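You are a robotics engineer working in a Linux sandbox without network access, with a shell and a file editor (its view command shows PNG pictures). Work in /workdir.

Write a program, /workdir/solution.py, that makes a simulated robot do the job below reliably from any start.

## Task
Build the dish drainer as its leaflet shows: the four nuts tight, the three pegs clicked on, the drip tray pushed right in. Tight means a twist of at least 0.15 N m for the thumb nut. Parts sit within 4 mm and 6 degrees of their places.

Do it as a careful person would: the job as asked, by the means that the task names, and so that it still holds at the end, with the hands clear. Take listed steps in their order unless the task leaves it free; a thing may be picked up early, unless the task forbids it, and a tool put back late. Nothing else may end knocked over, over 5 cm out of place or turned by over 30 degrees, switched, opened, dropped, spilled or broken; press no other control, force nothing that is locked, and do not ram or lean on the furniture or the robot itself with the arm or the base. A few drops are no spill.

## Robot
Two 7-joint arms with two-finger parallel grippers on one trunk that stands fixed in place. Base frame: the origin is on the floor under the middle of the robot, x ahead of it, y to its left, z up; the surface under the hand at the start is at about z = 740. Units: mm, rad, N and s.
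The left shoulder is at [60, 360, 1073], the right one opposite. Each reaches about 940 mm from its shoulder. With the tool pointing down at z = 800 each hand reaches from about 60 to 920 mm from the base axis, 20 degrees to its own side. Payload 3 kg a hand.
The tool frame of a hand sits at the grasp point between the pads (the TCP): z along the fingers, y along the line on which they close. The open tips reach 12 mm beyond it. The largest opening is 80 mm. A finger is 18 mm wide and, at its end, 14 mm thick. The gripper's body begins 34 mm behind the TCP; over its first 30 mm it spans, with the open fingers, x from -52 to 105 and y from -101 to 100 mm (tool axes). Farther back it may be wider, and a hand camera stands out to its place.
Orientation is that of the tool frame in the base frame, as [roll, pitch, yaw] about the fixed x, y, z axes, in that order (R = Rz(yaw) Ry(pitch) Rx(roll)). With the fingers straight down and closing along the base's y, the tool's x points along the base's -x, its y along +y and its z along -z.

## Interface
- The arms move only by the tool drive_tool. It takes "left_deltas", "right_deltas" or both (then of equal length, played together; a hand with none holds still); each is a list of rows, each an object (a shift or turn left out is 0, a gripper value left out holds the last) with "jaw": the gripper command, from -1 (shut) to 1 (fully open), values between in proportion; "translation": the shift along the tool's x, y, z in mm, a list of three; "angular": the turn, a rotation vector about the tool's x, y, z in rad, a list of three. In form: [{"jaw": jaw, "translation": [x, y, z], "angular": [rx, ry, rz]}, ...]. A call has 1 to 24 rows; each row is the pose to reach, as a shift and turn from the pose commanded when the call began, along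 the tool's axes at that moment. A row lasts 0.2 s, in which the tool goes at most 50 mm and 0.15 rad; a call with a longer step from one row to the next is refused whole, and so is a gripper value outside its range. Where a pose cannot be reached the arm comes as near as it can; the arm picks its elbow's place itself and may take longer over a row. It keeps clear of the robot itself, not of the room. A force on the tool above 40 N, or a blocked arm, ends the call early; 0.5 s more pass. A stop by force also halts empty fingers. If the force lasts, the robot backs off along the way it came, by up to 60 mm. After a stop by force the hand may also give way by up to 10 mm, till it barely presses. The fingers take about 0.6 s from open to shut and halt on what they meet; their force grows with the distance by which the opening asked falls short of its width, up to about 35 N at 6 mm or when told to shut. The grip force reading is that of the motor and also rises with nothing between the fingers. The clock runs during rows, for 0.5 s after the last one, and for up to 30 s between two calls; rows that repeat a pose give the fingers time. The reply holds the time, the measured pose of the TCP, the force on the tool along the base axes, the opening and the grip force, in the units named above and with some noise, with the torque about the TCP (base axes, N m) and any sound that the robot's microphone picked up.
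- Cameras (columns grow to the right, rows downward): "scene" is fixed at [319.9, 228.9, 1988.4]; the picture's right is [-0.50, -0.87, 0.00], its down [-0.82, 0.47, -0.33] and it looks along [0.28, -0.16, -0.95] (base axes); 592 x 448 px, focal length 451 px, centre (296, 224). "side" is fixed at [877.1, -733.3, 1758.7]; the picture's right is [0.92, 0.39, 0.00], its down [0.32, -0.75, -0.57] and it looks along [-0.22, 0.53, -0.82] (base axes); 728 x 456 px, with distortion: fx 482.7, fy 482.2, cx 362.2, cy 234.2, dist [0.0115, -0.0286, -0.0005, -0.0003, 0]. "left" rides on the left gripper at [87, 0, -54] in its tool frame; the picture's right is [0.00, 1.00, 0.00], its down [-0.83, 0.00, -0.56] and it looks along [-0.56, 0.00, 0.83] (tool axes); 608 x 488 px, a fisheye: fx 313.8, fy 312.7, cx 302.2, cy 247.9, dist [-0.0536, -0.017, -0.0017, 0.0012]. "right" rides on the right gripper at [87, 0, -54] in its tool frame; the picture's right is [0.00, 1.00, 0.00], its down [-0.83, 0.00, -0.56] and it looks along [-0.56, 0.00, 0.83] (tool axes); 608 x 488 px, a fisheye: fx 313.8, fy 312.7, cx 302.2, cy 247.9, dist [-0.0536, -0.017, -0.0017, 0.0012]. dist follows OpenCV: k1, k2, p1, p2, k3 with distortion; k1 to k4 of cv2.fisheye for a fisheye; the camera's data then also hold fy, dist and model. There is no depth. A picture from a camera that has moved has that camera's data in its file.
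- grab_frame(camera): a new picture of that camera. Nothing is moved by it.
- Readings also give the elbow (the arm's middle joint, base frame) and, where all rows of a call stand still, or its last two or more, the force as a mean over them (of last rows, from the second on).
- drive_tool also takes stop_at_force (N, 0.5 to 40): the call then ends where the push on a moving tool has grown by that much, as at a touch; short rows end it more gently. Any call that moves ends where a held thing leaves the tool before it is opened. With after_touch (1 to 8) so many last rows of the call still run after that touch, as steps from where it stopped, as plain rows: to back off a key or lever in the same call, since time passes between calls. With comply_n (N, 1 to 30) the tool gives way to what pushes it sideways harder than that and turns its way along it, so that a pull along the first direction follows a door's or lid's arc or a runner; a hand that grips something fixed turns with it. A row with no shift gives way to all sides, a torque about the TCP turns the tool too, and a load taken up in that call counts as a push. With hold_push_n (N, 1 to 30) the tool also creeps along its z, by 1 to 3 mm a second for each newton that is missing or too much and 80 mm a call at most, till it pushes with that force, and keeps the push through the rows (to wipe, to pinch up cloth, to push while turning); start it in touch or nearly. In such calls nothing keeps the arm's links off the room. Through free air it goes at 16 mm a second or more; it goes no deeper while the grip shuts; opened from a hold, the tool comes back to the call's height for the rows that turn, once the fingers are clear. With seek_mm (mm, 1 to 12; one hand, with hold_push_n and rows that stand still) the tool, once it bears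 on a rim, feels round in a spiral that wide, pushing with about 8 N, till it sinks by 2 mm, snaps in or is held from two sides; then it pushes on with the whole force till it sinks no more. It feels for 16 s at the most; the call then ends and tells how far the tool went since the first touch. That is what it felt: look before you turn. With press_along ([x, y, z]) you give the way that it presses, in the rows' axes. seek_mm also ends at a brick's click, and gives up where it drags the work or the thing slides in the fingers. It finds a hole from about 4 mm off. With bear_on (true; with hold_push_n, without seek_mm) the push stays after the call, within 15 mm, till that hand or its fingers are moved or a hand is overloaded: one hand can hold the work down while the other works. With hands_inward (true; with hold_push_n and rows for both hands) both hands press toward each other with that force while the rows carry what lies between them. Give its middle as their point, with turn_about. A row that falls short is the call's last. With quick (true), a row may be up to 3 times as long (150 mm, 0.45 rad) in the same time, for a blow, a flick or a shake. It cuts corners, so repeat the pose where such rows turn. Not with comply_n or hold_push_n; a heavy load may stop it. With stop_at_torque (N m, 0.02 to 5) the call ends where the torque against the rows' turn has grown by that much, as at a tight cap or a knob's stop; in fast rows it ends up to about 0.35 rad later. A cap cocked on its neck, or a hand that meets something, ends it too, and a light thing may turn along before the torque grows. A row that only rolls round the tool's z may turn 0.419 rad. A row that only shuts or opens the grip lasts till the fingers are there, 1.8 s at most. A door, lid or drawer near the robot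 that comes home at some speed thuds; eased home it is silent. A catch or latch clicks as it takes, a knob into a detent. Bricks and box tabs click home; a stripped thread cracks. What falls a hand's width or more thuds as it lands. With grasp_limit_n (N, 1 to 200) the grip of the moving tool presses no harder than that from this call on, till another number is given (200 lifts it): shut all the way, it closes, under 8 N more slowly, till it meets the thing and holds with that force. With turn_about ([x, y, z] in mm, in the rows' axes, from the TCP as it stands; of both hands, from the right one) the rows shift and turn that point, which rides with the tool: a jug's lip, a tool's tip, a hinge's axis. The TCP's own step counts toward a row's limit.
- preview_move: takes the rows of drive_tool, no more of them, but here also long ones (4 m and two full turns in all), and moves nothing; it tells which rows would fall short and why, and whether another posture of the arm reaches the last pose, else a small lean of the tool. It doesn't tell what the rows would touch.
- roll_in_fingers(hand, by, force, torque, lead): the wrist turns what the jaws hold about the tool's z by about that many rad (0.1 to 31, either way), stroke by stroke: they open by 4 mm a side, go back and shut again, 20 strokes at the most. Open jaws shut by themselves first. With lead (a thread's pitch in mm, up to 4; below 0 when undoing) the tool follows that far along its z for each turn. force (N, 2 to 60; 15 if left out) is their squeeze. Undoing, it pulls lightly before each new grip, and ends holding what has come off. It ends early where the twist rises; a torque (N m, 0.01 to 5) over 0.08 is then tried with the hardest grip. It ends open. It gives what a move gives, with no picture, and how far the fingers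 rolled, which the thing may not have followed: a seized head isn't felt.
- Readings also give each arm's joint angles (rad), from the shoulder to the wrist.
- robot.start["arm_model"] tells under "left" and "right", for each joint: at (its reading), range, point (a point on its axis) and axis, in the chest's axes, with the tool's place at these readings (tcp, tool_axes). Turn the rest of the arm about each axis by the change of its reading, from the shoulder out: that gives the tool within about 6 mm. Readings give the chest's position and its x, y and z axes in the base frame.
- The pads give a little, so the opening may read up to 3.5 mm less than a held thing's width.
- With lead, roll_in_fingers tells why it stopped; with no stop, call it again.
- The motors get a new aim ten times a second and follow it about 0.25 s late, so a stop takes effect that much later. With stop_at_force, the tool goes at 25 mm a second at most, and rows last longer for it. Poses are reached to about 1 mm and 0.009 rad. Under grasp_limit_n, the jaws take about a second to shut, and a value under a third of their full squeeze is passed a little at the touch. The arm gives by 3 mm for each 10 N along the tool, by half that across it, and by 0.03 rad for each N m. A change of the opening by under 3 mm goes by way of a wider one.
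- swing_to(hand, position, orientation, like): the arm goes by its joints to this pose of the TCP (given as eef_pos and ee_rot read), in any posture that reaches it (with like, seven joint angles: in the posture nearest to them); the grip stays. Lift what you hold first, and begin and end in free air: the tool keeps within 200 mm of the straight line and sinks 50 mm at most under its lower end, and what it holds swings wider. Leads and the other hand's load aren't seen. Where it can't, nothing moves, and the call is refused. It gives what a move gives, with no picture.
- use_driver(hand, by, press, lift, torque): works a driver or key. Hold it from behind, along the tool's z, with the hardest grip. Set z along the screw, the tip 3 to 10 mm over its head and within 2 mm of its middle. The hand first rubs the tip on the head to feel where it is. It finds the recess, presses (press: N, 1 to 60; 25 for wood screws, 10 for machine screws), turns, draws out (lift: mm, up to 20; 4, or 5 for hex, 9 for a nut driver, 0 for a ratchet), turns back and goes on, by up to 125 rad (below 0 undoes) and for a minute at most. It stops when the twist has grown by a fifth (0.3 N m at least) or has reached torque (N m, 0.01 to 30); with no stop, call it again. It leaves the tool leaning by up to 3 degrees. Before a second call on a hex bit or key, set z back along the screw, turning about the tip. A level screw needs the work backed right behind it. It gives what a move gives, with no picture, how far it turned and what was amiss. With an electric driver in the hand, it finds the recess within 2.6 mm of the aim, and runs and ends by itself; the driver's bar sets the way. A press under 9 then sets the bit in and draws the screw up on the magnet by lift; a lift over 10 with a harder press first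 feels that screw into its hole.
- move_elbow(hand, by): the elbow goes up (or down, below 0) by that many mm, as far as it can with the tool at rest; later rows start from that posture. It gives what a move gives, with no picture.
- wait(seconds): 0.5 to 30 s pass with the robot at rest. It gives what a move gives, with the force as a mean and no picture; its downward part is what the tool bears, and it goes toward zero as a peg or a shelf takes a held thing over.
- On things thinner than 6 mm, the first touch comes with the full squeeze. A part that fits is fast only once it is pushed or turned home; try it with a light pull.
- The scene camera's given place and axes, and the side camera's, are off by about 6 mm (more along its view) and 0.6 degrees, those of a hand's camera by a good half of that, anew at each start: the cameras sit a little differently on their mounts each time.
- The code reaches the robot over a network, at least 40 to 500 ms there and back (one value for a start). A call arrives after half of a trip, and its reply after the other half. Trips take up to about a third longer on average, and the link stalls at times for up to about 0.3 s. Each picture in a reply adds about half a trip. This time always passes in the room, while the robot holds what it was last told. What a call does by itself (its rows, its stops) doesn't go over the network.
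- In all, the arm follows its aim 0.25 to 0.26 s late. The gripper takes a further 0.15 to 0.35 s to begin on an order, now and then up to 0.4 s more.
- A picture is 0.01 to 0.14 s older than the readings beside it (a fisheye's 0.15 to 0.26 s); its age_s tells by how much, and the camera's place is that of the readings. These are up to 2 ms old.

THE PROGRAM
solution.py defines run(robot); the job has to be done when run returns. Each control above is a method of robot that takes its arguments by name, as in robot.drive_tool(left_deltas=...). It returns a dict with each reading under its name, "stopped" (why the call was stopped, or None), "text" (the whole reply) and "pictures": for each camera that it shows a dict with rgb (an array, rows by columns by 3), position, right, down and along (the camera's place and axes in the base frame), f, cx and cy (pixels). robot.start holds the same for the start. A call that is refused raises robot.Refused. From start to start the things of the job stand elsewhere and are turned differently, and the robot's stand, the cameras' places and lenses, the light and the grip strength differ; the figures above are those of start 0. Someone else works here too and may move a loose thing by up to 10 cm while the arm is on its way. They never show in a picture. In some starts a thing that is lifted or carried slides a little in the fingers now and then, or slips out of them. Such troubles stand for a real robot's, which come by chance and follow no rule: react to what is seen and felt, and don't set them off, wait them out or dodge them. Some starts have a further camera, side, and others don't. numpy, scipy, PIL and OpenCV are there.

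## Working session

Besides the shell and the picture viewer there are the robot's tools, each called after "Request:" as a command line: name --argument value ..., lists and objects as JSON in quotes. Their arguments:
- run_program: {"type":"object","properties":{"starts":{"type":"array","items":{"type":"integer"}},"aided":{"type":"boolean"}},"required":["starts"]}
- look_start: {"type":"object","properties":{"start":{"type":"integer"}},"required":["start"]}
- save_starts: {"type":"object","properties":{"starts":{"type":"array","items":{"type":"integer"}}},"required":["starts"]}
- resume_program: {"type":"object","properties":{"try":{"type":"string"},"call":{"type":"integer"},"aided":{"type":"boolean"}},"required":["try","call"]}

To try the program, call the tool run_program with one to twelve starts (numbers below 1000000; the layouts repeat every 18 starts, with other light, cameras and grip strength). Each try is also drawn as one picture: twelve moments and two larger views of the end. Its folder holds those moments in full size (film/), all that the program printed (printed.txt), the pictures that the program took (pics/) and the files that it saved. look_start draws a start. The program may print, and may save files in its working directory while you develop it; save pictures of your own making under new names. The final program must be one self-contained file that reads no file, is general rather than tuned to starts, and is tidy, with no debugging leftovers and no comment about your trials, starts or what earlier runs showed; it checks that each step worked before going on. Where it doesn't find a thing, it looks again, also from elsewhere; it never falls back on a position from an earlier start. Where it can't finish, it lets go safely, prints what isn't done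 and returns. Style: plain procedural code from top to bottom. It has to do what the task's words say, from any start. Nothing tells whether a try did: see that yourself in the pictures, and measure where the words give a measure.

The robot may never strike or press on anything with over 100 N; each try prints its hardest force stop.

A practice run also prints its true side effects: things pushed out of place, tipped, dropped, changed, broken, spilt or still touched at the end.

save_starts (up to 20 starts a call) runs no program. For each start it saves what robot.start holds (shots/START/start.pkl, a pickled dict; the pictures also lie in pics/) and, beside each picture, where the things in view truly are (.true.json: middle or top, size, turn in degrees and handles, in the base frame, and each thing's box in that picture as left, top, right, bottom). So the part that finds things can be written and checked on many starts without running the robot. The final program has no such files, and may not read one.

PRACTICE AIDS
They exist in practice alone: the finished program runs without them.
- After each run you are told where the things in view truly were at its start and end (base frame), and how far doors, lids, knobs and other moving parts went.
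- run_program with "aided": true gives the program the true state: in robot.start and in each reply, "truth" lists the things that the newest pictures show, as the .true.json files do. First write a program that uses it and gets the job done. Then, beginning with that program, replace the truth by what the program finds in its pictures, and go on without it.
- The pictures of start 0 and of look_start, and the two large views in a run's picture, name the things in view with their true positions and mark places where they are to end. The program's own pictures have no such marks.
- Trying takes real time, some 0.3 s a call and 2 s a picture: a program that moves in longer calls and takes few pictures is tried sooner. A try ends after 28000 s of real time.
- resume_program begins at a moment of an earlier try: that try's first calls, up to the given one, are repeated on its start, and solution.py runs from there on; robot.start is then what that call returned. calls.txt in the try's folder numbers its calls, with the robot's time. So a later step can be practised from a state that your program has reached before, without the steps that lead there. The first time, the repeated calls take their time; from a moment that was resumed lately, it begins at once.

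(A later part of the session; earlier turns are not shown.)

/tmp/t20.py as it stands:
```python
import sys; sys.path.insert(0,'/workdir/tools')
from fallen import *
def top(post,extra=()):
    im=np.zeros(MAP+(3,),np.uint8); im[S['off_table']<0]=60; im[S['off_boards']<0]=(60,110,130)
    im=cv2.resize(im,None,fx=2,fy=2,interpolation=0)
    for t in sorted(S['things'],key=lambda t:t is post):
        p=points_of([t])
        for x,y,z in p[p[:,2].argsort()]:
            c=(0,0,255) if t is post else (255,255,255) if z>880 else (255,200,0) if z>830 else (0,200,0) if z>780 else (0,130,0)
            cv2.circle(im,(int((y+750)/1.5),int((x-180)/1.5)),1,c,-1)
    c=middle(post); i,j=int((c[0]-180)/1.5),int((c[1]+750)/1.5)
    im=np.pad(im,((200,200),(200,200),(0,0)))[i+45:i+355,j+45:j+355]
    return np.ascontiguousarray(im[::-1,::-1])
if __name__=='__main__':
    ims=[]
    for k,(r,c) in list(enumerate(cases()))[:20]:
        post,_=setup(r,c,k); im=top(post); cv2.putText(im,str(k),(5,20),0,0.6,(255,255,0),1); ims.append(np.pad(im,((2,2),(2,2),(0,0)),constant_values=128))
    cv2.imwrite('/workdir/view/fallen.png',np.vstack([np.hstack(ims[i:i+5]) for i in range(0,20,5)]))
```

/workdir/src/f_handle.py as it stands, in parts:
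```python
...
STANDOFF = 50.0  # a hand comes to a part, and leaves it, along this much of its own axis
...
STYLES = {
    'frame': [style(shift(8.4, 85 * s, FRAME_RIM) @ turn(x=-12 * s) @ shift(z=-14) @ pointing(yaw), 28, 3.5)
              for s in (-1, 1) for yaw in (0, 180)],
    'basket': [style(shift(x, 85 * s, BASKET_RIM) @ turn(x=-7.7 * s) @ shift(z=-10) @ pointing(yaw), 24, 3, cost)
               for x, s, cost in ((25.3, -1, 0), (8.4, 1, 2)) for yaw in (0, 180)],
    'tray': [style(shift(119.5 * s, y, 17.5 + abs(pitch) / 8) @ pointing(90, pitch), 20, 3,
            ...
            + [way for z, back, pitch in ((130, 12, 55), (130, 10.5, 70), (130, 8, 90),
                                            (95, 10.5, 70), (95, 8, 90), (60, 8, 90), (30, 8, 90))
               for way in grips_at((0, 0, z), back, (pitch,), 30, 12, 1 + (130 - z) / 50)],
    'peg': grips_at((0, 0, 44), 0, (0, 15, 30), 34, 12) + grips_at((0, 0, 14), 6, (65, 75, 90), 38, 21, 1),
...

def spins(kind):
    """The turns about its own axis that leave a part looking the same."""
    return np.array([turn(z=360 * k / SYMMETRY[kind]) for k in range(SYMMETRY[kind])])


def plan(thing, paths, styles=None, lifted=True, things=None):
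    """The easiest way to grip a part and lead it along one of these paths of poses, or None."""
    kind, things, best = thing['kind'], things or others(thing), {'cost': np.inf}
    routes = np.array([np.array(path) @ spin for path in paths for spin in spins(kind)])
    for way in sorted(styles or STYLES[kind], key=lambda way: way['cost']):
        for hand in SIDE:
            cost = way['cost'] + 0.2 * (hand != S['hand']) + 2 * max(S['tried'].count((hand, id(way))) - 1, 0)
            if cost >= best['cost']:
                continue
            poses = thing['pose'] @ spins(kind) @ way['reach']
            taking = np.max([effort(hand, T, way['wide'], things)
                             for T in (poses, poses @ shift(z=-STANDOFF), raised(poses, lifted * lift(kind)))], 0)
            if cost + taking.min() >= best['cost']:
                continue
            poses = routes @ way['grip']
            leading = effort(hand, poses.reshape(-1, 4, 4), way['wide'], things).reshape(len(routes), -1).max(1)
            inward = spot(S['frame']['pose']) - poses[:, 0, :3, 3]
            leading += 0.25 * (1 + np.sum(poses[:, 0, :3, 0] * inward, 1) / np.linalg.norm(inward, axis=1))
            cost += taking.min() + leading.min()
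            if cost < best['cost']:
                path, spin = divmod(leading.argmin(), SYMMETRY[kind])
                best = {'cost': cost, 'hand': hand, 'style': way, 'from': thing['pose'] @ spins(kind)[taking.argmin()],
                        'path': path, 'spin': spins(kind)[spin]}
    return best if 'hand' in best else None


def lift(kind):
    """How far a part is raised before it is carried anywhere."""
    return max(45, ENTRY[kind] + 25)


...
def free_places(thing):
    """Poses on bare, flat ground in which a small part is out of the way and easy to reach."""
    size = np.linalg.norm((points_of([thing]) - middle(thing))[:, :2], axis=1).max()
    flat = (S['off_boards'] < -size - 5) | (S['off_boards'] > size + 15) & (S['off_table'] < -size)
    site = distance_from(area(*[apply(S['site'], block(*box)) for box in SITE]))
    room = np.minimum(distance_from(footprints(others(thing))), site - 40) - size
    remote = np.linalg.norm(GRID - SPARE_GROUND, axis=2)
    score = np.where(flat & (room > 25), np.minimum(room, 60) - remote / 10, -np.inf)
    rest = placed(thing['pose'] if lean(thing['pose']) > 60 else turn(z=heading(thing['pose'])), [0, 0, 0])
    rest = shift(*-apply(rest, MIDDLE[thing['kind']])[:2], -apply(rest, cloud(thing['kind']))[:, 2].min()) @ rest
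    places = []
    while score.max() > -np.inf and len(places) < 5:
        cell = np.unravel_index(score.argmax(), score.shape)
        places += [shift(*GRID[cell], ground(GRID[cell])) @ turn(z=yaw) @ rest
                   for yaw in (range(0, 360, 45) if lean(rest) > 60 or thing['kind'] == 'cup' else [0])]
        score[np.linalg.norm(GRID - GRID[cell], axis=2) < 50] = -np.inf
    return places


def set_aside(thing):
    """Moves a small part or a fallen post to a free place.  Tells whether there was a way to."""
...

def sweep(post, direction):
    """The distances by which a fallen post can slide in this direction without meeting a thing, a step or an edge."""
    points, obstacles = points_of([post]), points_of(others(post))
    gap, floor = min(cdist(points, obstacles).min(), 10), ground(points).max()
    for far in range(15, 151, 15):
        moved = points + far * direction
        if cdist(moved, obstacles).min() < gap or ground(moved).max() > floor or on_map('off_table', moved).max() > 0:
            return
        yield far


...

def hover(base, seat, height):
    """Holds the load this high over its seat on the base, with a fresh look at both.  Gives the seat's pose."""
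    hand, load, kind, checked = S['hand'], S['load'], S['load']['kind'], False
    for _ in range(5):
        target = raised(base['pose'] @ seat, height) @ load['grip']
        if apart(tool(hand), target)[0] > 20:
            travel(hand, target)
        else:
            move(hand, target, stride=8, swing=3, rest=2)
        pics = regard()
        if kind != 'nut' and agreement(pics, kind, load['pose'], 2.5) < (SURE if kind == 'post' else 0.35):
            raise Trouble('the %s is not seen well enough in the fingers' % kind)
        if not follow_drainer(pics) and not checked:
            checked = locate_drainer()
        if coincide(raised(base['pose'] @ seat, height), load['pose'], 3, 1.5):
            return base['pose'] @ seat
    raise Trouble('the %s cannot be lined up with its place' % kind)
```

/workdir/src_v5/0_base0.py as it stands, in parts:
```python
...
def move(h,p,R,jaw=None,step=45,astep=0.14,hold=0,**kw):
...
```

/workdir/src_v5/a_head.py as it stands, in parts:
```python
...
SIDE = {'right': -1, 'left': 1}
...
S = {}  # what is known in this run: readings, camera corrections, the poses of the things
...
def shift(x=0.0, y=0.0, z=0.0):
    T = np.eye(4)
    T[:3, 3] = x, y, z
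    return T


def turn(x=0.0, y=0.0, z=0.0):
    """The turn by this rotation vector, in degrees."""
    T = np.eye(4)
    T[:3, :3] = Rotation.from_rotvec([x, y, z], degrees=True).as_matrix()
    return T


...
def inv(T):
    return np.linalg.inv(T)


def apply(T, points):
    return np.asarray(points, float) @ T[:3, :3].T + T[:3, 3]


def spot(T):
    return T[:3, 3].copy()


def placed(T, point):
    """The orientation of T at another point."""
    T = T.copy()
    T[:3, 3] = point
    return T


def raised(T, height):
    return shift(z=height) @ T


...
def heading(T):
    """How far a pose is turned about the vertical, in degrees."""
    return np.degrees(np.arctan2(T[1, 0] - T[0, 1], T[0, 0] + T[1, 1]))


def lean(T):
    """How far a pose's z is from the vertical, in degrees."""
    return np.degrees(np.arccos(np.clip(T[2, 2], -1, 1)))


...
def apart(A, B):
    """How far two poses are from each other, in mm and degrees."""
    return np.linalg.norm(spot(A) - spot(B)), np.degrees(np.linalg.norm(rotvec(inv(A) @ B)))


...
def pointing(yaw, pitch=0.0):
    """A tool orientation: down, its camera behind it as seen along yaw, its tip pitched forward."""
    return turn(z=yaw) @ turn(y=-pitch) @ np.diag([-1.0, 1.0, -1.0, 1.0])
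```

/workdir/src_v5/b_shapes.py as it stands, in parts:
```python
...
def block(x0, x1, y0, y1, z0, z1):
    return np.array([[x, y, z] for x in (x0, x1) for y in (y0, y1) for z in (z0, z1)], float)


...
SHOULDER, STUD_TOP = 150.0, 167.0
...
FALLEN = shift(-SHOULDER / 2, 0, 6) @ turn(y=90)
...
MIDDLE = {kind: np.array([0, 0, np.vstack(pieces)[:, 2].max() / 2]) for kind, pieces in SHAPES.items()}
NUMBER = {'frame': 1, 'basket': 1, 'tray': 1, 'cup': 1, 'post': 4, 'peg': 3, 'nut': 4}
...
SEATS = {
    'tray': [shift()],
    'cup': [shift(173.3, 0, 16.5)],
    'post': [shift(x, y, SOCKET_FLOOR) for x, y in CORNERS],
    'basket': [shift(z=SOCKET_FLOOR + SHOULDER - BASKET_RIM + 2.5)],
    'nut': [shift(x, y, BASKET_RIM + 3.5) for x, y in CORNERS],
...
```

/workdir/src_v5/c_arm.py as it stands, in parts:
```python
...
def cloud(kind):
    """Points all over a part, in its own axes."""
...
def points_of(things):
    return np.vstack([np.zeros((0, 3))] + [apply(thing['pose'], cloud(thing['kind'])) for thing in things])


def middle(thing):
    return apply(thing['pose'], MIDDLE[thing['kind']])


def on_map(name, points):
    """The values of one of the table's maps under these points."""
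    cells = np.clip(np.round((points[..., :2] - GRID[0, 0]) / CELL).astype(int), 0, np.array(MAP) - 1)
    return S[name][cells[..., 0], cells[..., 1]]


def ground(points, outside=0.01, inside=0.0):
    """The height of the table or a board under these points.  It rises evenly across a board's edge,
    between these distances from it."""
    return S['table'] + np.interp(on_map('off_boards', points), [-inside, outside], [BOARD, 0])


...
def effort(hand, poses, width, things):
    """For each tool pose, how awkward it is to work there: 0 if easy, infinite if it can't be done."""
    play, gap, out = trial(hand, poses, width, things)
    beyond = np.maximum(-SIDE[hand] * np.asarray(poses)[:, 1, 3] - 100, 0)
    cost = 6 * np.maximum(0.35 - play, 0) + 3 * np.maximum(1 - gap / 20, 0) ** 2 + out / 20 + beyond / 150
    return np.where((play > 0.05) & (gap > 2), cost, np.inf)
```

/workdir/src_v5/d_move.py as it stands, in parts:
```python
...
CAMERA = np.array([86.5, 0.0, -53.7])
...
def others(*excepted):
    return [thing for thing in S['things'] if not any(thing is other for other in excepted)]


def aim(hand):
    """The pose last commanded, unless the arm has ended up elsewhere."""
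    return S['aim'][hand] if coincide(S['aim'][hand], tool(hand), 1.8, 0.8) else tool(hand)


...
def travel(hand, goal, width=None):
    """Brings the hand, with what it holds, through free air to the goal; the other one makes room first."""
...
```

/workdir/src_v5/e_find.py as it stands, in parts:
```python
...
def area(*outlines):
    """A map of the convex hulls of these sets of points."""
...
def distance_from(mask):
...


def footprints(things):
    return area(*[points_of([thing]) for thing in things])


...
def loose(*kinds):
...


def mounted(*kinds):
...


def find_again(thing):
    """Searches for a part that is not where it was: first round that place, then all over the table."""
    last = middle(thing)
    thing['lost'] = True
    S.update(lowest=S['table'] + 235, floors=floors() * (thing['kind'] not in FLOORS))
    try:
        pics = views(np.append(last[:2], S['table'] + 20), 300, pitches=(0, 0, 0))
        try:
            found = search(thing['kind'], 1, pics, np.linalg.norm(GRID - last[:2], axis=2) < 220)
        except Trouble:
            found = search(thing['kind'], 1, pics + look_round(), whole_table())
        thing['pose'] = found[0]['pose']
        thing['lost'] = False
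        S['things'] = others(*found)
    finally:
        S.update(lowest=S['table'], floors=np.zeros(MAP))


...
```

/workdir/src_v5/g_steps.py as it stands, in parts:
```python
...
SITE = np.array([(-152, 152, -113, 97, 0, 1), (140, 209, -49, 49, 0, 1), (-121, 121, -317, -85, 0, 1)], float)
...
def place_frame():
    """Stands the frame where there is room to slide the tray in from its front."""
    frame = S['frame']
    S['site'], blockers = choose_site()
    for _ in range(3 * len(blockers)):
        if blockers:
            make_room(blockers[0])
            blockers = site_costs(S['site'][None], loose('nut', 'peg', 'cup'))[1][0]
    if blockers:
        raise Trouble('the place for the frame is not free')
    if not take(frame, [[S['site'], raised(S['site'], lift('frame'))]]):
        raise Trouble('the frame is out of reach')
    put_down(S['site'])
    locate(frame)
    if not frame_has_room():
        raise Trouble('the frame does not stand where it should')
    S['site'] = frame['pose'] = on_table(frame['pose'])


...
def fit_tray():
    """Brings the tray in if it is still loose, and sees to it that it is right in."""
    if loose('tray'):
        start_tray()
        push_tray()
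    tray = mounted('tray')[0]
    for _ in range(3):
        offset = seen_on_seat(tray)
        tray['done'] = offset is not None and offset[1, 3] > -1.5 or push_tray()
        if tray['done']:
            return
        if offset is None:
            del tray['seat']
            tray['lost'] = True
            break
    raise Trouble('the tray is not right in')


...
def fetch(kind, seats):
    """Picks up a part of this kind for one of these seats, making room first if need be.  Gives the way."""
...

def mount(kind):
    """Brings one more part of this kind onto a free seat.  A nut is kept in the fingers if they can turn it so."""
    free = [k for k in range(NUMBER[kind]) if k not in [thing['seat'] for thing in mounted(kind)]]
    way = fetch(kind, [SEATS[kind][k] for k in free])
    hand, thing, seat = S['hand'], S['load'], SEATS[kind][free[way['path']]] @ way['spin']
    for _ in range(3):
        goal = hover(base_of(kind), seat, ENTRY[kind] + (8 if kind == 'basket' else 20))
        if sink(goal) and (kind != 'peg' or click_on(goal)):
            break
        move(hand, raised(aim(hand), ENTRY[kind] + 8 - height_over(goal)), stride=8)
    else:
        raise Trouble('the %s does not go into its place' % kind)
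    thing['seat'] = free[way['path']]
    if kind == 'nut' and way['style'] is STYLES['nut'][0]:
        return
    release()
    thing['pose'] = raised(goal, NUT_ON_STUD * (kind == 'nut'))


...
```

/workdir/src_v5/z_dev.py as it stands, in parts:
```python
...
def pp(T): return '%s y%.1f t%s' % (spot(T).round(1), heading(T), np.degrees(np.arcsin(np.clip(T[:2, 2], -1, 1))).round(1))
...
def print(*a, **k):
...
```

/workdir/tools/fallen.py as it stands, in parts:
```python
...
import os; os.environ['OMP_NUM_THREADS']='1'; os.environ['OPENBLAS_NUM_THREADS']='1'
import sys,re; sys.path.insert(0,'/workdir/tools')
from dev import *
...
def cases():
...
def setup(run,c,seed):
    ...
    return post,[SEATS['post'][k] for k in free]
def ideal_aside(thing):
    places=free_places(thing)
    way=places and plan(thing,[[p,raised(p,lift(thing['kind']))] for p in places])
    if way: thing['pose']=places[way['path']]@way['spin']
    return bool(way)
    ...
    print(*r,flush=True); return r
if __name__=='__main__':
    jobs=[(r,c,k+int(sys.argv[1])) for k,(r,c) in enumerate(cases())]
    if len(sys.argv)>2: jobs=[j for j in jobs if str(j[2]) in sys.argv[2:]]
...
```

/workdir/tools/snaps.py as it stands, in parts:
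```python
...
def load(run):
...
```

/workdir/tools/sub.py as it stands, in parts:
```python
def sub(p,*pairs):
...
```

View /workdir/view/fallen.png

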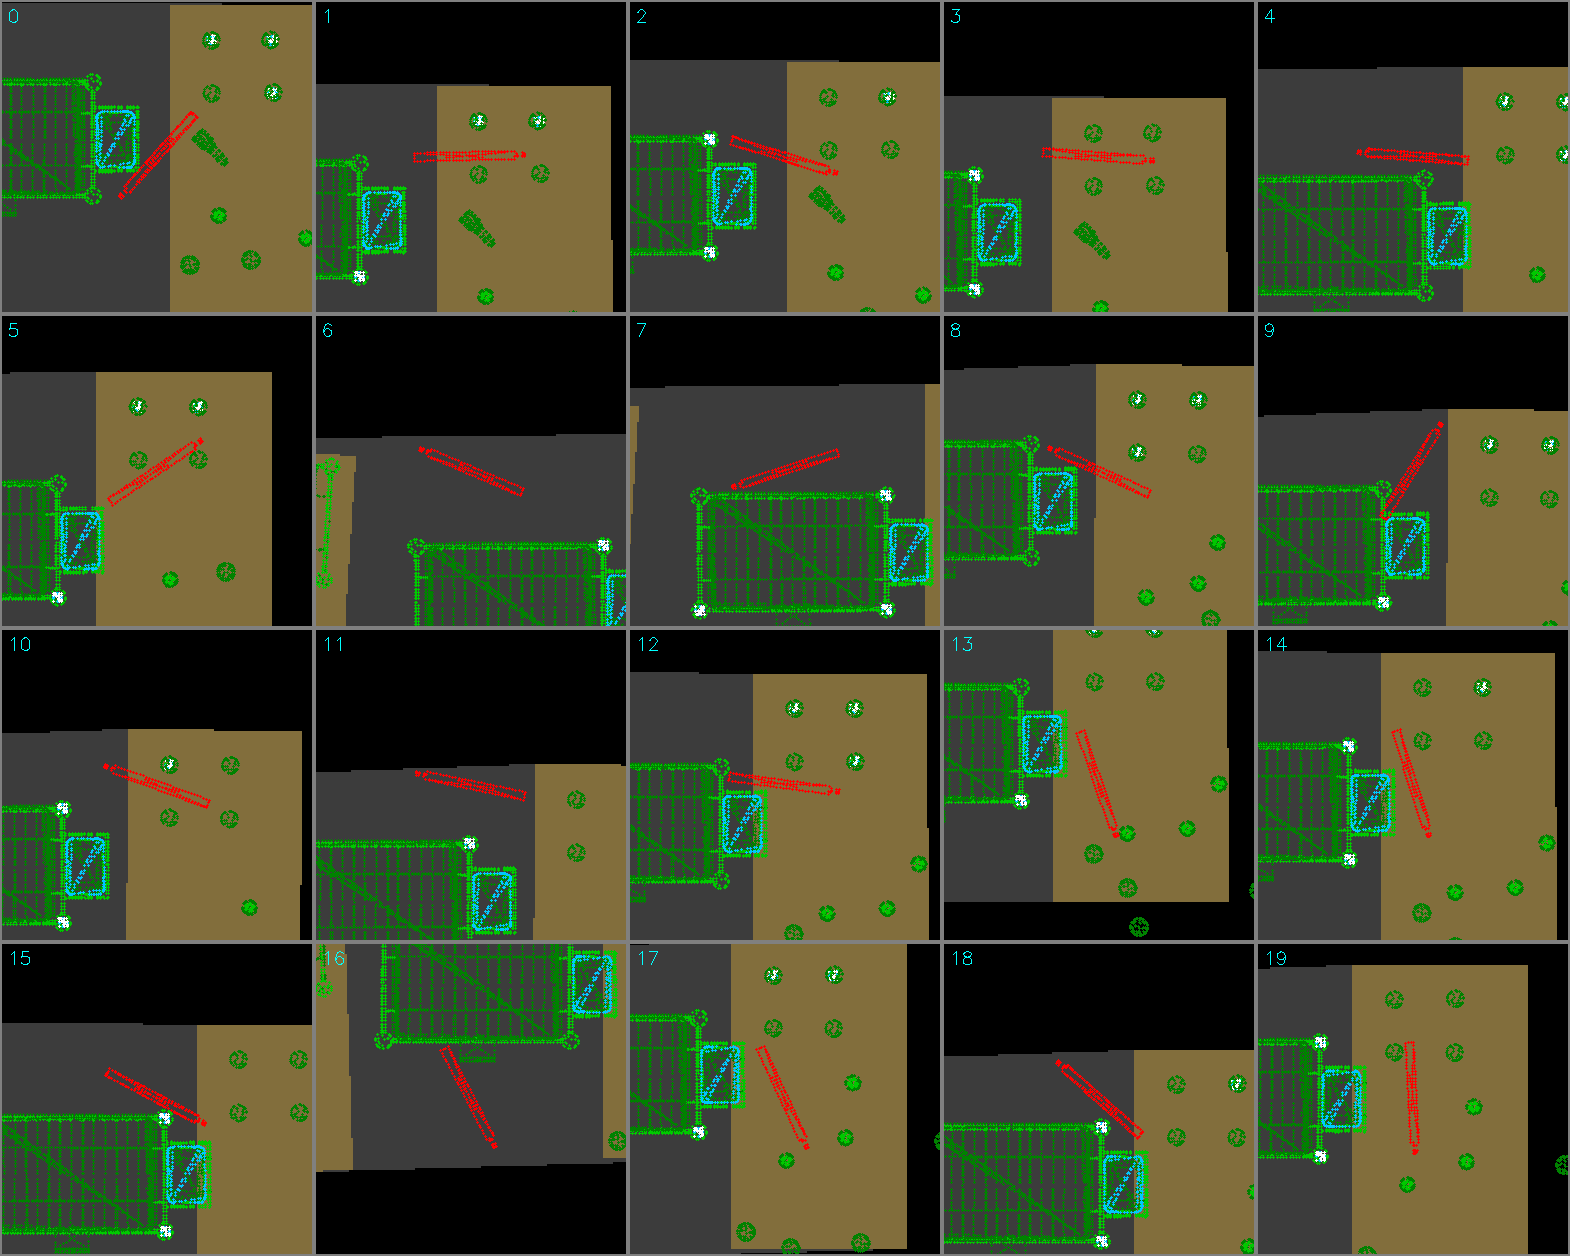

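```bash
cd /workdir && python3 - <<'E'
import re
p='/workdir/src/f_handle.py'; s=open(p).read()
a=s.index('def sweep(post'); b=s.index('def hover(')
new='''def pushes(post):
    """The ways to push a fallen post, on its side or an end, as far as it meets no thing, step or edge.
    Each is the place of touch, facing along the push, and the post's poses at every 15 mm."""
    flat = min(post['pose'] @ spins('post') @ inv(FALLEN), key=lean)
    flat, points, obstacles = placed(turn(z=heading(flat)), spot(flat)), points_of([post]), points_of(others(post))
    touches = [(flat @ turn(z=yaw) @ shift(-6, y), -100 * np.sign(y) or 1e6)  # off its middle it turns about a pivot
               for yaw in (90, -90) for y in (0, -40, 40, -65, 65)]
    touches += [(flat @ shift(-SHOULDER / 2), 1e6), (flat @ shift(STUD_TOP - SHOULDER / 2) @ turn(z=180), 1e6)]
    gap, floor = min(cdist(points, obstacles).min() - 1, 4), ground(points).max()
    for touch, pivot in touches:
        poses, axis = [], touch @ shift(y=pivot)
        for far in np.arange(15, min(abs(pivot), 160), 15):
            T = axis @ turn(z=np.degrees(np.arctan(far / pivot))) @ inv(axis) @ post['pose']
            points = apply(T, cloud('post'))
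            if cdist(points, obstacles).min() < gap or ground(points).max() > floor or on_map('off_table', points).max() > 40:
                break
            poses.append(T)
        yield touch, poses


def rake(post):
    """Pushes a fallen post with the fingertips to where a hand can straddle it.  Tells whether there was a way to."""
    things, best = others(post), {'cost': np.inf}
    fixed = [thing for thing in things if thing['kind'] not in ('nut', 'peg')]
    straddles = np.array([spin @ way['grip'] for way in STYLES['post'][7:] for spin in spins('post')])
    straddles = straddles[(post['pose'] @ straddles)[:, 2, 2] < -0.6]
    tips = np.array([shift(z=15 + abs(pitch) / 7.5) @ pointing(yaw, pitch) for yaw in range(0, 360, 30) for pitch in (0, -15, 15)])
    for touch, poses in pushes(post):
        starts = touch @ shift(-21) @ tips
        for hand in SIDE:
            costs = np.max([effort(hand, T, 0, things) for T in (starts, starts @ shift(z=-STANDOFF))], 0)
            for k, pose in enumerate(poses):
                usable = np.flatnonzero(costs < best['cost'])
                if not len(usable):
                    break
                ends = touch @ shift(15 * k + 6) @ tips
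                costs[usable] = np.maximum(costs[usable], effort(hand, ends[usable], 0, things))
                cost = costs.min() + k / 7 + min(effort(side, pose @ straddles, 30, fixed).min() for side in SIDE)
                if cost < best['cost']:
                    best = {'cost': cost, 'hand': hand, 'start': starts[costs.argmin()], 'end': ends[costs.argmin()], 'pose': pose}
    if 'hand' in best:
        hand = best['hand']
        travel(hand, best['start'] @ shift(z=-STANDOFF), 0)
        if not move(hand, best['start'], stride=8, rest=1, stop_at_force=4):
            move(hand, best['end'], stride=5, rest=1, stop_at_force=4)
            post['pose'] = best['pose']
        move(hand, aim(hand) @ shift(z=-STANDOFF), stride=15)
    return 'hand' in best


def make_room(thing):
    """Sets a part aside, or pushes it clear if it is a post, or else sets aside the nearest of those that crowd it."""
    nearest = sorted(loose('nut', 'peg', 'cup'), key=lambda other: np.linalg.norm(middle(other) - middle(thing)))
    crowd = [other for other in nearest if other is not thing and np.linalg.norm(middle(other) - middle(thing)) < 170]
    return set_aside(thing) or thing['kind'] == 'post' and rake(thing) or any(set_aside(other) for other in crowd[:3])


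'''
open(p,'w').write(s[:a]+new+s[b:])
import sys; sys.path.insert(0,'/workdir/tools')
from sub import sub
sub(p,("""    room = np.minimum(distance_from(footprints(others(thing))), site - 40) - size
""","""    fallen = footprints([other for other in others(thing) if other['kind'] == 'post' and lean(other['pose']) > 45])
    room = np.min([distance_from(footprints(others(thing))), site - 40, distance_from(fallen) - 90], 0) - size
"""),
("(95, 10.5, 70), (95, 8, 90), (60, 8, 90), (30, 8, 90))","(95, 10.5, 70), (95, 8, 90), (60, 8, 90), (30, 8, 90), (12, 8, 90), (15, 10.5, 110), (15, 12, 125), (143, 8, 90))"),
("(pitch,), 30, 12, 1 + (130 - z) / 50)]","(pitch,), 26, 12, 1 + abs(130 - z) / 50)]"))
sub('/workdir/src/g_steps.py',
("""        if blockers:
            make_room(blockers[0])
""","""        if blockers and make_room(blockers[0]):
"""),
("""    for _ in range(3):
        parts = sorted(loose(kind), key=urgency)
        for thing in parts:
            way = take(thing, paths)
            if way:
                return way
        if kind in ('post', 'basket') and lean(parts[0]['pose']) < 45:
            break
        make_room(parts[0])
""","""    for _ in range(5):
        parts = sorted(loose(kind), key=urgency)
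        for thing in parts:
            way = take(thing, paths)
            if way:
                return way
            if kind == 'post' and lean(thing['pose']) > 45 and make_room(thing):
                break
        else:
            if kind in ('post', 'basket') or not make_room(parts[0]):
                break
"""),
("""    way = fetch(kind, [SEATS[kind][k] for k in free])
""","""    way = fetch(kind, [SEATS[kind][k] for k in free])
"""))
E
./mk.sh /tmp/m0.py; python3 - <<'E'
p='/workdir/tools/fallen.py'; s=open(p).read()
a=s.index('def ideal_aside'); b=s.index("if __name__")
s=s[:a]+'''G=solution.__dict__; steps=[]
def take(thing,paths):
    way=plan(thing,paths)
    if way: S['load']=thing
    return way
def put_down(goal): steps.append('aside '+S['load']['kind']); S['load']['pose']=goal; S['load']=None
_rake=rake
def rake2(post):
    a=post['pose']; r=_rake(post)
    if r: steps.append('rake %d mm %d deg'%(np.linalg.norm(middle(post)-apply(a,MIDDLE['post'])),apart(a,post['pose'])[1]))
    return r
G.update(take=take,put_down=put_down,travel=lambda *a,**k:None,move=lambda *a,**k:None,rake=rake2,log=lambda *a:None)
def chain(job):
    run,c,seed=job; post,seats=setup(run,c,seed); steps.clear(); t0=time.time(); first=post['pose']
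    try:
        while 'seat' not in post:
            free=free_seats('post') if 'free_seats' in G else [k for k in range(4) if k not in [t['seat'] for t in mounted('post')]]
            way=fetch('post',[SEATS['post'][k] for k in free]); t=S['load']; S['load']=None
            t.update(seat=free[way['path']],pose=S['frame']['pose']@SEATS['post'][free[way['path']]]); steps.append('OK' if t is post else 'mount')
    except Trouble as e: steps.append('FAIL')
    r=(job,list(steps),round(time.time()-t0),middle(dict(post,pose=first)).round())
    pickle.dump(S['things'],open('/tmp/fallen_%d.pkl'%seed,'wb'))
    print(*r,flush=True); return r
'''+s[b:]
s=s.replace("for k,(r,c) in enumerate(cases())]","for k,(r,c) in enumerate(cases())][:20]")
open(p,'w').write(s)
E
timeout 570 python3 tools/fallen.py 0
```

```text
('033_start1000', 245, 0) ['aside peg', 'aside post', 'OK'] 43 [ 544. -112.  750.]
('033_start1000', 272, 1) ['rake 6 mm 8 deg', 'rake 7 mm 8 deg', 'rake 4 mm 8 deg', 'rake 7 mm 8 deg', 'rake 7 mm 8 deg', 'FAIL'] 89 [ 666. -182.  754.]
('033_start1000', 301, 2) ['aside peg', 'mount', 'FAIL'] 67 [ 629. -129.  752.]
('033_start1000', 332, 3) ['rake 7 mm 8 deg', 'rake 15 mm 0 deg', 'rake 15 mm 0 deg', 'aside post', 'OK'] 57 [ 683. -202.  754.]
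('033_start1001', 242, 4) ['mount', 'mount', 'mount', 'FAIL'] 68 [ 688. -206.  751.]
('033_start1001', 310, 6) ['OK'] 4 [767. -25. 746.]
('033_start1001', 273, 5) ['aside peg', 'mount', 'mount', 'aside post', 'OK'] 39 [ 674. -373.  754.]
('033_start1002', 210, 8) ['aside post', 'OK'] 9 [ 614. -283.  754.]
('033_start1002', 245, 9) ['OK'] 3 [ 682. -226.  746.]
('033_start1001', 348, 7) ['FAIL'] 19 [693. -72. 746.]
('033_start1002', 274, 10) ['aside post', 'OK'] 8 [ 690. -321.  754.]
('033_start1002', 310, 11) ['aside post', 'OK'] 13 [ 743. -182.  746.]
('033_start1003', 199, 12) ['mount', 'OK'] 14 [ 606. -180.  754.]
('033_start1003', 231, 13) ['OK'] 5 [ 485. -201.  754.]
('033_start1003', 258, 14) ['rake 15 mm 0 deg', 'OK'] 23 [ 574. -180.  754.]
('033_start1004', 205, 16) ['OK'] 4 [399. -32. 746.]
('033_start1003', 286, 15) ['rake 7 mm 8 deg', 'aside post', 'OK'] 35 [661. -72. 751.]
('033_start1004', 276, 18) ['rake 12 mm 16 deg', 'OK'] 15 [ 699. -178.  750.]
('033_start1004', 243, 17) ['rake 15 mm 0 deg', 'rake 14 mm 0 deg', 'OK'] 37 [ 535. -311.  754.]
('033_start1004', 308, 19) ['aside peg', 'rake 45 mm 0 deg', 'aside post', 'OK'] 33 [ 571. -322.  754.]
ok 16 of 20 with rake 6
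```

```bash
cd /workdir && python3 - <<'E'
p='/workdir/src/f_handle.py'; s=open(p).read()
a=s.index('def rake(post'); b=s.index('def make_room(')
new='''def straddling(pose, things):
    """How awkward it is to pick up a post that lies in this pose."""
    poses = np.array([pose @ spin @ way['grip'] for way in STYLES['post'] for spin in spins('post')])
    poses = poses[poses[:, 2, 2] < -0.7]
    return min(reaching(hand, poses, 34, things, lift('post')).min() for hand in SIDE)


def plan_push(post):
    """The easiest push that brings a fallen post to where a hand can straddle it, or None if it is there or none does."""
    things, best = others(post), {'cost': np.inf}
    fixed = others(post, *loose('nut', 'peg'))
    if straddling(post['pose'], fixed) < 1:
        return None
    for touch, poses in pushes(post):
        for hand in SIDE:
            costs = reaching(hand, touch @ shift(-21) @ FINGERTIPS, 0, things, 0)
            for k, pose in enumerate(poses):
                usable, ends = costs < best['cost'], touch @ shift(15 * k + 6) @ FINGERTIPS
                if not usable.any():
                    break
                costs[usable] = np.maximum(costs[usable], effort(hand, ends[usable], 0, things))
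                cost = costs.min() + k / 10 + 2 * straddling(pose, fixed)
                if cost < best['cost']:
                    best = {'cost': cost, 'hand': hand, 'pose': pose,
                            'from': touch @ shift(-21) @ FINGERTIPS[costs.argmin()], 'to': ends[costs.argmin()]}
    return best if 'hand' in best else None


def rake(post):
    """Pushes a fallen post clear with the shut fingertips.  Tells whether there was a way to."""
    way = plan_push(post)
    if way:
        hand = way['hand']
        travel(hand, way['from'] @ shift(z=-STANDOFF), 0)
        if not move(hand, way['from'], stride=8, rest=1, stop_at_force=4):
            move(hand, way['to'], stride=5, rest=1, stop_at_force=4)
            post['pose'] = way['pose']
        move(hand, aim(hand) @ shift(z=-STANDOFF), stride=15)
    return bool(way)


'''
open(p,'w').write(s[:a]+new+s[b:])
import sys; sys.path.insert(0,'/workdir/tools')
from sub import sub
sub(p,("""

def spins(kind):""","""# The poses of the fingertips that push a fallen post, over the ground beside it.
FINGERTIPS = np.array([shift(z=15 + abs(pitch) / 7.5) @ pointing(yaw, pitch)
                       for yaw in range(0, 360, 30) for pitch in (0, -15, 15, -30)])


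def spins(kind):"""),
("""def plan(thing, paths,""",'''def reaching(hand, poses, width, things, rise):
    """How awkward it is to bring the hand to each of these poses, and to raise it from there."""
    costs = effort(hand, poses, width, things)
    for stage in (poses @ shift(z=-STANDOFF), raised(poses, rise)):
        usable = np.isfinite(costs)
        if usable.any():
            costs[usable] = np.maximum(costs[usable], effort(hand, stage[usable], width, things))
    return costs


def plan(thing, paths,'''),
("""            poses = thing['pose'] @ spins(kind) @ way['reach']
            taking = np.max([effort(hand, T, way['wide'], things)
                             for T in (poses, poses @ shift(z=-STANDOFF), raised(poses, lifted * lift(kind)))], 0)
""","""            taking = reaching(hand, thing['pose'] @ spins(kind) @ way['reach'], way['wide'], things, lifted * lift(kind))
"""))
sub('/workdir/src/g_steps.py',
("""        parts = sorted(loose(kind), key=urgency)
        for thing in parts:
""","""        first = min(loose(kind), key=urgency)
        for thing in nearest_to(first, kind):
"""),
("not make_room(parts[0])","not make_room(first)"),
("""def mount(kind):
    \"\"\"Brings one more part of this kind onto a free seat.  A nut is kept in the fingers if they can turn it so.\"\"\"
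    free = [k for k in range(NUMBER[kind]) if k not in [thing['seat'] for thing in mounted(kind)]]
""","""def free_seats(kind):
    \"\"\"The numbers of the seats that may be filled next.  A post in the one beside a fallen post would be in the way.\"\"\"
    free = [k for k in range(NUMBER[kind]) if k not in [thing['seat'] for thing in mounted(kind)]]
    if kind == 'post' and fallen_posts() and len(free) > 1:
        seats = S['frame']['pose'] @ SEATS[kind]
        free.remove(min(free, key=lambda k: np.linalg.norm(spot(seats[k]) - middle(fallen_posts()[0]))))
    return free


def mount(kind):
    \"\"\"Brings one more part of this kind onto a free seat.  A nut is kept in the fingers if they can turn it so.\"\"\"
    free = free_seats(kind)
"""))
sub(p,("""    fallen = footprints([other for other in others(thing) if other['kind'] == 'post' and lean(other['pose']) > 45])
""","""    fallen = footprints([post for post in fallen_posts() if post is not thing])
"""),
("""    nearest = sorted(loose('nut', 'peg', 'cup'), key=lambda other: np.linalg.norm(middle(other) - middle(thing)))
    crowd = [other for other in nearest if other is not thing and np.linalg.norm(middle(other) - middle(thing)) < 170]
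""","""    crowd = [other for other in nearest_to(thing, 'nut', 'peg', 'cup') if 0 < np.linalg.norm(middle(other) - middle(thing)) < 170]
"""))
sub('/workdir/src/e_find.py',("""def find_again(thing):""",'''def fallen_posts():
    return [post for post in loose('post') if lean(post['pose']) > 45]


def nearest_to(thing, *kinds):
    """The loose parts of these kinds, by their distance from a thing."""
    return sorted(loose(*kinds), key=lambda other: np.linalg.norm(middle(other) - middle(thing)))


def find_again(thing):'''))
E
./mk.sh /tmp/m0.py; python3 - <<'E'
import sys; sys.path.insert(0,'/workdir/tools')
from dev import *
# which pitch sign puts the camera up?
for p in (-30,30): print(p, apply(pointing(0,p),CAMERA))
E
sed -i 's/\]\[:20\]/]/' tools/fallen.py; timeout 570 python3 tools/fallen.py 0 1 2 3 4 7 15 17 19
```

```text
-30 [-48.06   0.    89.76]
30 [-101.76    0.      3.26]
('033_start1000', 301, 2) ['rake 15 mm 0 deg', 'OK'] 13 [ 629. -129.  752.]
('033_start1000', 272, 1) ['aside peg', 'mount', 'mount', 'OK'] 21 [ 666. -182.  754.]
('033_start1000', 332, 3) ['aside peg', 'FAIL'] 16 [ 683. -202.  754.]
('033_start1001', 348, 7) ['FAIL'] 11 [693. -72. 746.]
('033_start1001', 242, 4) ['mount', 'mount', 'rake 30 mm 0 deg', 'aside post', 'OK'] 36 [ 688. -206.  751.]
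('033_start1003', 286, 15) ['rake 7 mm 8 deg', 'aside post', 'OK'] 19 [661. -72. 751.]
('033_start1004', 243, 17) ['aside peg', 'OK'] 11 [ 535. -311.  754.]
('033_start1004', 308, 19) ['aside peg', 'rake 45 mm 0 deg', 'aside post', 'OK'] 21 [ 571. -322.  754.]
ok 6 of 8 with rake 4
```

```bash
cd /workdir && cat > /tmp/t21.py <<'E'
import sys; sys.path.insert(0,'/workdir/tools')
from fallen import *
post,seats=setup('033_start1000',332,3)
print(straddling(post['pose'],others(post,*loose('nut','peg'))),straddling(post['pose'],others(post)))
for way in STYLES['post']:
    for hand in SIDE:
        c=reaching(hand,post['pose']@spins('post')@way['reach'],way['wide'],others(post),lift('post'))
        if np.isfinite(c).any(): print(hand,spot(way['grip']),round(180-lean(way['grip'])),c)
P=free_places(post); print([middle(dict(post,pose=p)).round() for p in P[::8]])
post,seats=setup('033_start1001',348,7)
for touch,poses in pushes(post):
    print(pp(touch),len(poses),[reaching(h,touch@shift(-21)@FINGERTIPS,0,others(post),0).min().round(1) for h in SIDE],[straddling(p,others(post)).round(1) for p in poses])
E
python3 /tmp/t21.py
```

```text
0.75 0.75
right [  8.   0. 130.] 90 [ inf  inf 0.96  inf]
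right [ -8.   0. 130.] 90 [0.96  inf  inf  inf]
right [ 8.  0. 30.] 90 [ inf  inf 0.75  inf]
right [-8.  0. 30.] 90 [1.24  inf  inf  inf]
right [ 8.  0. 12.] 90 [ inf  inf 1.05  inf]
right [-8.  0. 12.] 90 [1.64  inf  inf  inf]
[array([405., 450., 754.])]
[701.1 -77.9 740.3] y-161.9 t[0. 0.] 0 [np.float64(0.2), np.float64(2.5)] []
[688.7 -39.9 740.3] y-161.9 t[0. 0.] 0 [np.float64(0.7), np.float64(inf)] []
[ 713.5 -115.9  740.3] y-161.9 t[0. 0.] 2 [np.float64(0.2), np.float64(2.2)] [np.float64(inf), np.float64(inf)]
[681.  -16.1 740.3] y-161.9 t[0. 0.] 0 [np.float64(1.0), np.float64(inf)] []
[ 721.3 -139.7  740.3] y-161.9 t[0. 0.] 3 [np.float64(0.6), np.float64(inf)] [np.float64(inf), np.float64(inf), np.float64(inf)]
[689.7 -81.6 740.3] y18.1 t[0. 0.] 9 [np.float64(inf), np.float64(inf)] [np.float64(inf), np.float64(inf), np.float64(inf), np.float64(1.5), np.float64(1.6), np.float64(2.8), np.float64(2.2), np.float64(2.9), np.float64(4.0)]
[ 702.1 -119.6  740.3] y18.1 t[0. 0.] 1 [np.float64(inf), np.float64(inf)] [np.float64(inf)]
[677.3 -43.6 740.3] y18.1 t[0. 0.] 6 [np.float64(inf), np.float64(inf)] [np.float64(inf), np.float64(inf), np.float64(inf), np.float64(inf), np.float64(4.2), np.float64(3.6)]
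[ 709.9 -143.4  740.3] y18.1 t[0. 0.] 0 [np.float64(2.4), np.float64(inf)] []
[669.6 -19.8 740.3] y18.1 t[0. 0.] 6 [np.float64(inf), np.float64(inf)] [np.float64(inf), np.float64(inf), np.float64(inf), np.float64(inf), np.float64(inf), np.float64(inf)]
[ 718.7 -151.1  740.3] y108.1 t[0. 0.] 0 [np.float64(2.4), np.float64(inf)] []
[666.9   7.7 740.3] y-71.9 t[0. 0.] 9 [np.float64(inf), np.float64(inf)] [np.float64(inf), np.float64(inf), np.float64(inf), np.float64(inf), np.float64(1.9), np.float64(2.2), np.float64(1.3), np.float64(1.6), np.float64(inf)]
```

```bash
cd /workdir && python3 - <<'E'
import sys; sys.path.insert(0,'/workdir/tools')
from sub import sub
p='/workdir/src/f_handle.py'
sub(p,("""    touches = [(flat @ turn(z=yaw) @ shift(-6, y), -100 * np.sign(y) or 1e6)  # off its middle it turns about a pivot
               for yaw in (90, -90) for y in (0, -40, 40, -65, 65)]
""","""    touches = [(flat @ turn(z=yaw) @ shift(-6, s * y), -s * pivot) for yaw in (90, -90)
               for s, y, pivot in [(1, 0, 1e6)] + [(s, y, pivot) for s in (-1, 1) for y, pivot in ((40, 100), (65, 105), (65, 150))]]
"""),
("(S['off_boards'] > size + 15) & (S['off_table'] < -size)","(S['off_boards'] > size + 15) & (S['off_table'] < 25 - size)"),
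("    site = distance_from(area(*[apply(S['site'], block(*box)) for box in SITE]))\n",
 "    site = distance_from(area(*[apply(S['site'], block(*box)) for box in SITE if loose('tray')]))\n"),
("flat & (room > 25)","flat & (room > 15)"))
E
./mk.sh /tmp/m0.py; (timeout 1500 python3 tools/fallen.py 0 > /tmp/fallen.out 2>&1 &); sleep 575; cat /tmp/fallen.out
```

```text
('033_start1000', 272, 1) ['aside post', 'OK'] 4 [ 666. -182.  754.]
('033_start1000', 245, 0) ['aside peg', 'aside post', 'OK'] 11 [ 544. -112.  750.]
('033_start1000', 301, 2) ['rake 15 mm 0 deg', 'OK'] 10 [ 629. -129.  752.]
('033_start1000', 332, 3) ['aside post', 'OK'] 4 [ 683. -202.  754.]
('033_start1001', 273, 5) ['aside peg', 'mount', 'OK'] 15 [ 674. -373.  754.]
('033_start1001', 310, 6) ['OK'] 1 [767. -25. 746.]
('033_start1001', 348, 7) ['FAIL'] 10 [693. -72. 746.]
('033_start1001', 242, 4) ['mount', 'mount', 'rake 30 mm 0 deg', 'aside post', 'OK'] 28 [ 688. -206.  751.]
('033_start1002', 245, 9) ['OK'] 1 [ 682. -226.  746.]
('033_start1002', 210, 8) ['aside post', 'OK'] 4 [ 614. -283.  754.]
('033_start1002', 274, 10) ['aside post', 'OK'] 4 [ 690. -321.  754.]
('033_start1002', 310, 11) ['aside post', 'OK'] 4 [ 743. -182.  746.]
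('033_start1003', 231, 13) ['OK'] 1 [ 485. -201.  754.]
('033_start1003', 199, 12) ['mount', 'OK'] 8 [ 606. -180.  754.]
('033_start1003', 258, 14) ['rake 15 mm 0 deg', 'OK'] 12 [ 574. -180.  754.]
('033_start1004', 205, 16) ['OK'] 2 [399. -32. 746.]
('033_start1004', 243, 17) ['aside peg', 'OK'] 5 [ 535. -311.  754.]
('033_start1004', 276, 18) ['rake 13 mm 15 deg', 'OK'] 10 [ 699. -178.  750.]
('033_start1004', 308, 19) ['aside peg', 'rake 44 mm 0 deg', 'aside post', 'OK'] 26 [ 571. -322.  754.]
('033_start1003', 286, 15) ['rake 7 mm 8 deg', 'rake 7 mm 5 deg', 'rake 4 mm 8 deg', 'rake 4 mm 8 deg', 'rake 7 mm 5 deg', 'FAIL'] 68 [661. -72. 751.]
('033_start1005', 210, 20) ['aside peg', 'mount', 'aside post', 'OK'] 18 [ 755. -205.  755.]
('033_start1005', 277, 22) ['aside peg', 'OK'] 4 [ 634. -246.  755.]
('033_start1005', 309, 23) ['aside post', 'aside post', 'aside post', 'aside post', 'aside post', 'FAIL'] 12 [724. -33. 747.]
('033_start1005', 246, 21) ['mount', 'mount', 'FAIL'] 38 [710. -28. 747.]
('033_start1006', 255, 24) ['mount', 'mount', 'rake 45 mm 0 deg', 'aside post', 'OK'] 23 [ 730. -205.  751.]
('033_start1006', 287, 25) ['aside peg', 'aside peg', 'mount', 'mount', 'FAIL'] 41 [ 607. -289.  754.]
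('033_start1006', 351, 27) ['rake 4 mm 8 deg', 'aside post', 'OK'] 13 [ 708. -317.  754.]
('033_start1007', 224, 28) ['rake 13 mm 15 deg', 'OK'] 11 [ 715. -140.  750.]
('033_start1007', 254, 29) ['OK'] 1 [ 748. -164.  750.]
('033_start1007', 287, 30) ['OK'] 1 [ 753. -165.  751.]
('033_start1006', 319, 26) ['aside peg', 'aside nut', 'aside peg', 'mount', 'rake 60 mm 0 deg', 'aside post', 'aside post', 'aside post', 'OK'] 74 [ 667. -330.  754.]
('033_start1007', 321, 31) ['aside post', 'aside post', 'aside post', 'aside post', 'aside post', 'FAIL'] 12 [ 750. -137.  750.]
('033_start1008', 334, 33) ['OK'] 1 [ 729. -331.  754.]
('033_start1008', 365, 34) ['mount', 'FAIL'] 8 [893. -92. 746.]
('033_start1008', 400, 35) ['FAIL'] 4 [ 877. -184.  750.]
('033_start1008', 294, 32) ['aside peg', 'rake 6 mm 8 deg', 'OK'] 28 [ 705. -258.  754.]
('033_start1009', 221, 37) ['rake 18 mm 11 deg', 'OK'] 22 [715.  23. 747.]
('033_start1009', 252, 38) ['rake 7 mm 8 deg', 'OK'] 14 [ 710. -211.  755.]
('033_start1009', 191, 36) ['aside peg', 'aside peg', 'mount', 'mount', 'mount', 'FAIL'] 54 [ 595. -214.  755.]
('033_start1009', 287, 39) ['FAIL'] 10 [694.  21. 747.]
('033_start1010', 263, 41) ['rake 7 mm 8 deg', 'OK'] 10 [ 837. -257.  754.]
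('033_start1010', 293, 42) ['OK'] 1 [810.  84. 746.]
('033_start1010', 232, 40) ['mount', 'mount', 'mount', 'FAIL'] 19 [ 840. -114.  746.]
('033_start1010', 336, 43) ['FAIL'] 6 [ 894. -213.  751.]
('033_start1011', 244, 45) ['OK'] 2 [ 642. -354.  754.]
('033_start1011', 211, 44) ['mount', 'OK'] 7 [ 717. -256.  754.]
ok 34 of 46 with rake 13
```

```bash
cd /workdir && cat > /tmp/t22.py <<'E'
import sys; sys.path.insert(0,'/workdir/tools'); sys.path.insert(0,'/tmp')
from t20 import *
ims=[]; C=cases()
for k in map(int,sys.argv[1:]):
    setup(*C[k],k); S['things']=pickle.load(open('/tmp/fallen_%d.pkl'%k,'rb')); post=fallen_posts()[0]
    S['frame']=[t for t in S['things'] if t['kind']=='frame'][0]
    im=top(post); cv2.putText(im,str(k)+' %.1f'%straddling(post['pose'],others(post)),(5,20),0,0.6,(255,255,0),1); ims.append(np.pad(im,((2,2),(2,2),(0,0)),constant_values=128))
while len(ims)%4: ims.append(ims[0]*0)
cv2.imwrite('/workdir/view/fallen.png',np.vstack([np.hstack(ims[i:i+4]) for i in range(0,len(ims),4)]))
E
python3 /tmp/t22.py 7 15 21 23 25 31 34 35 36 39 40 43
```

```text
(no output)
```

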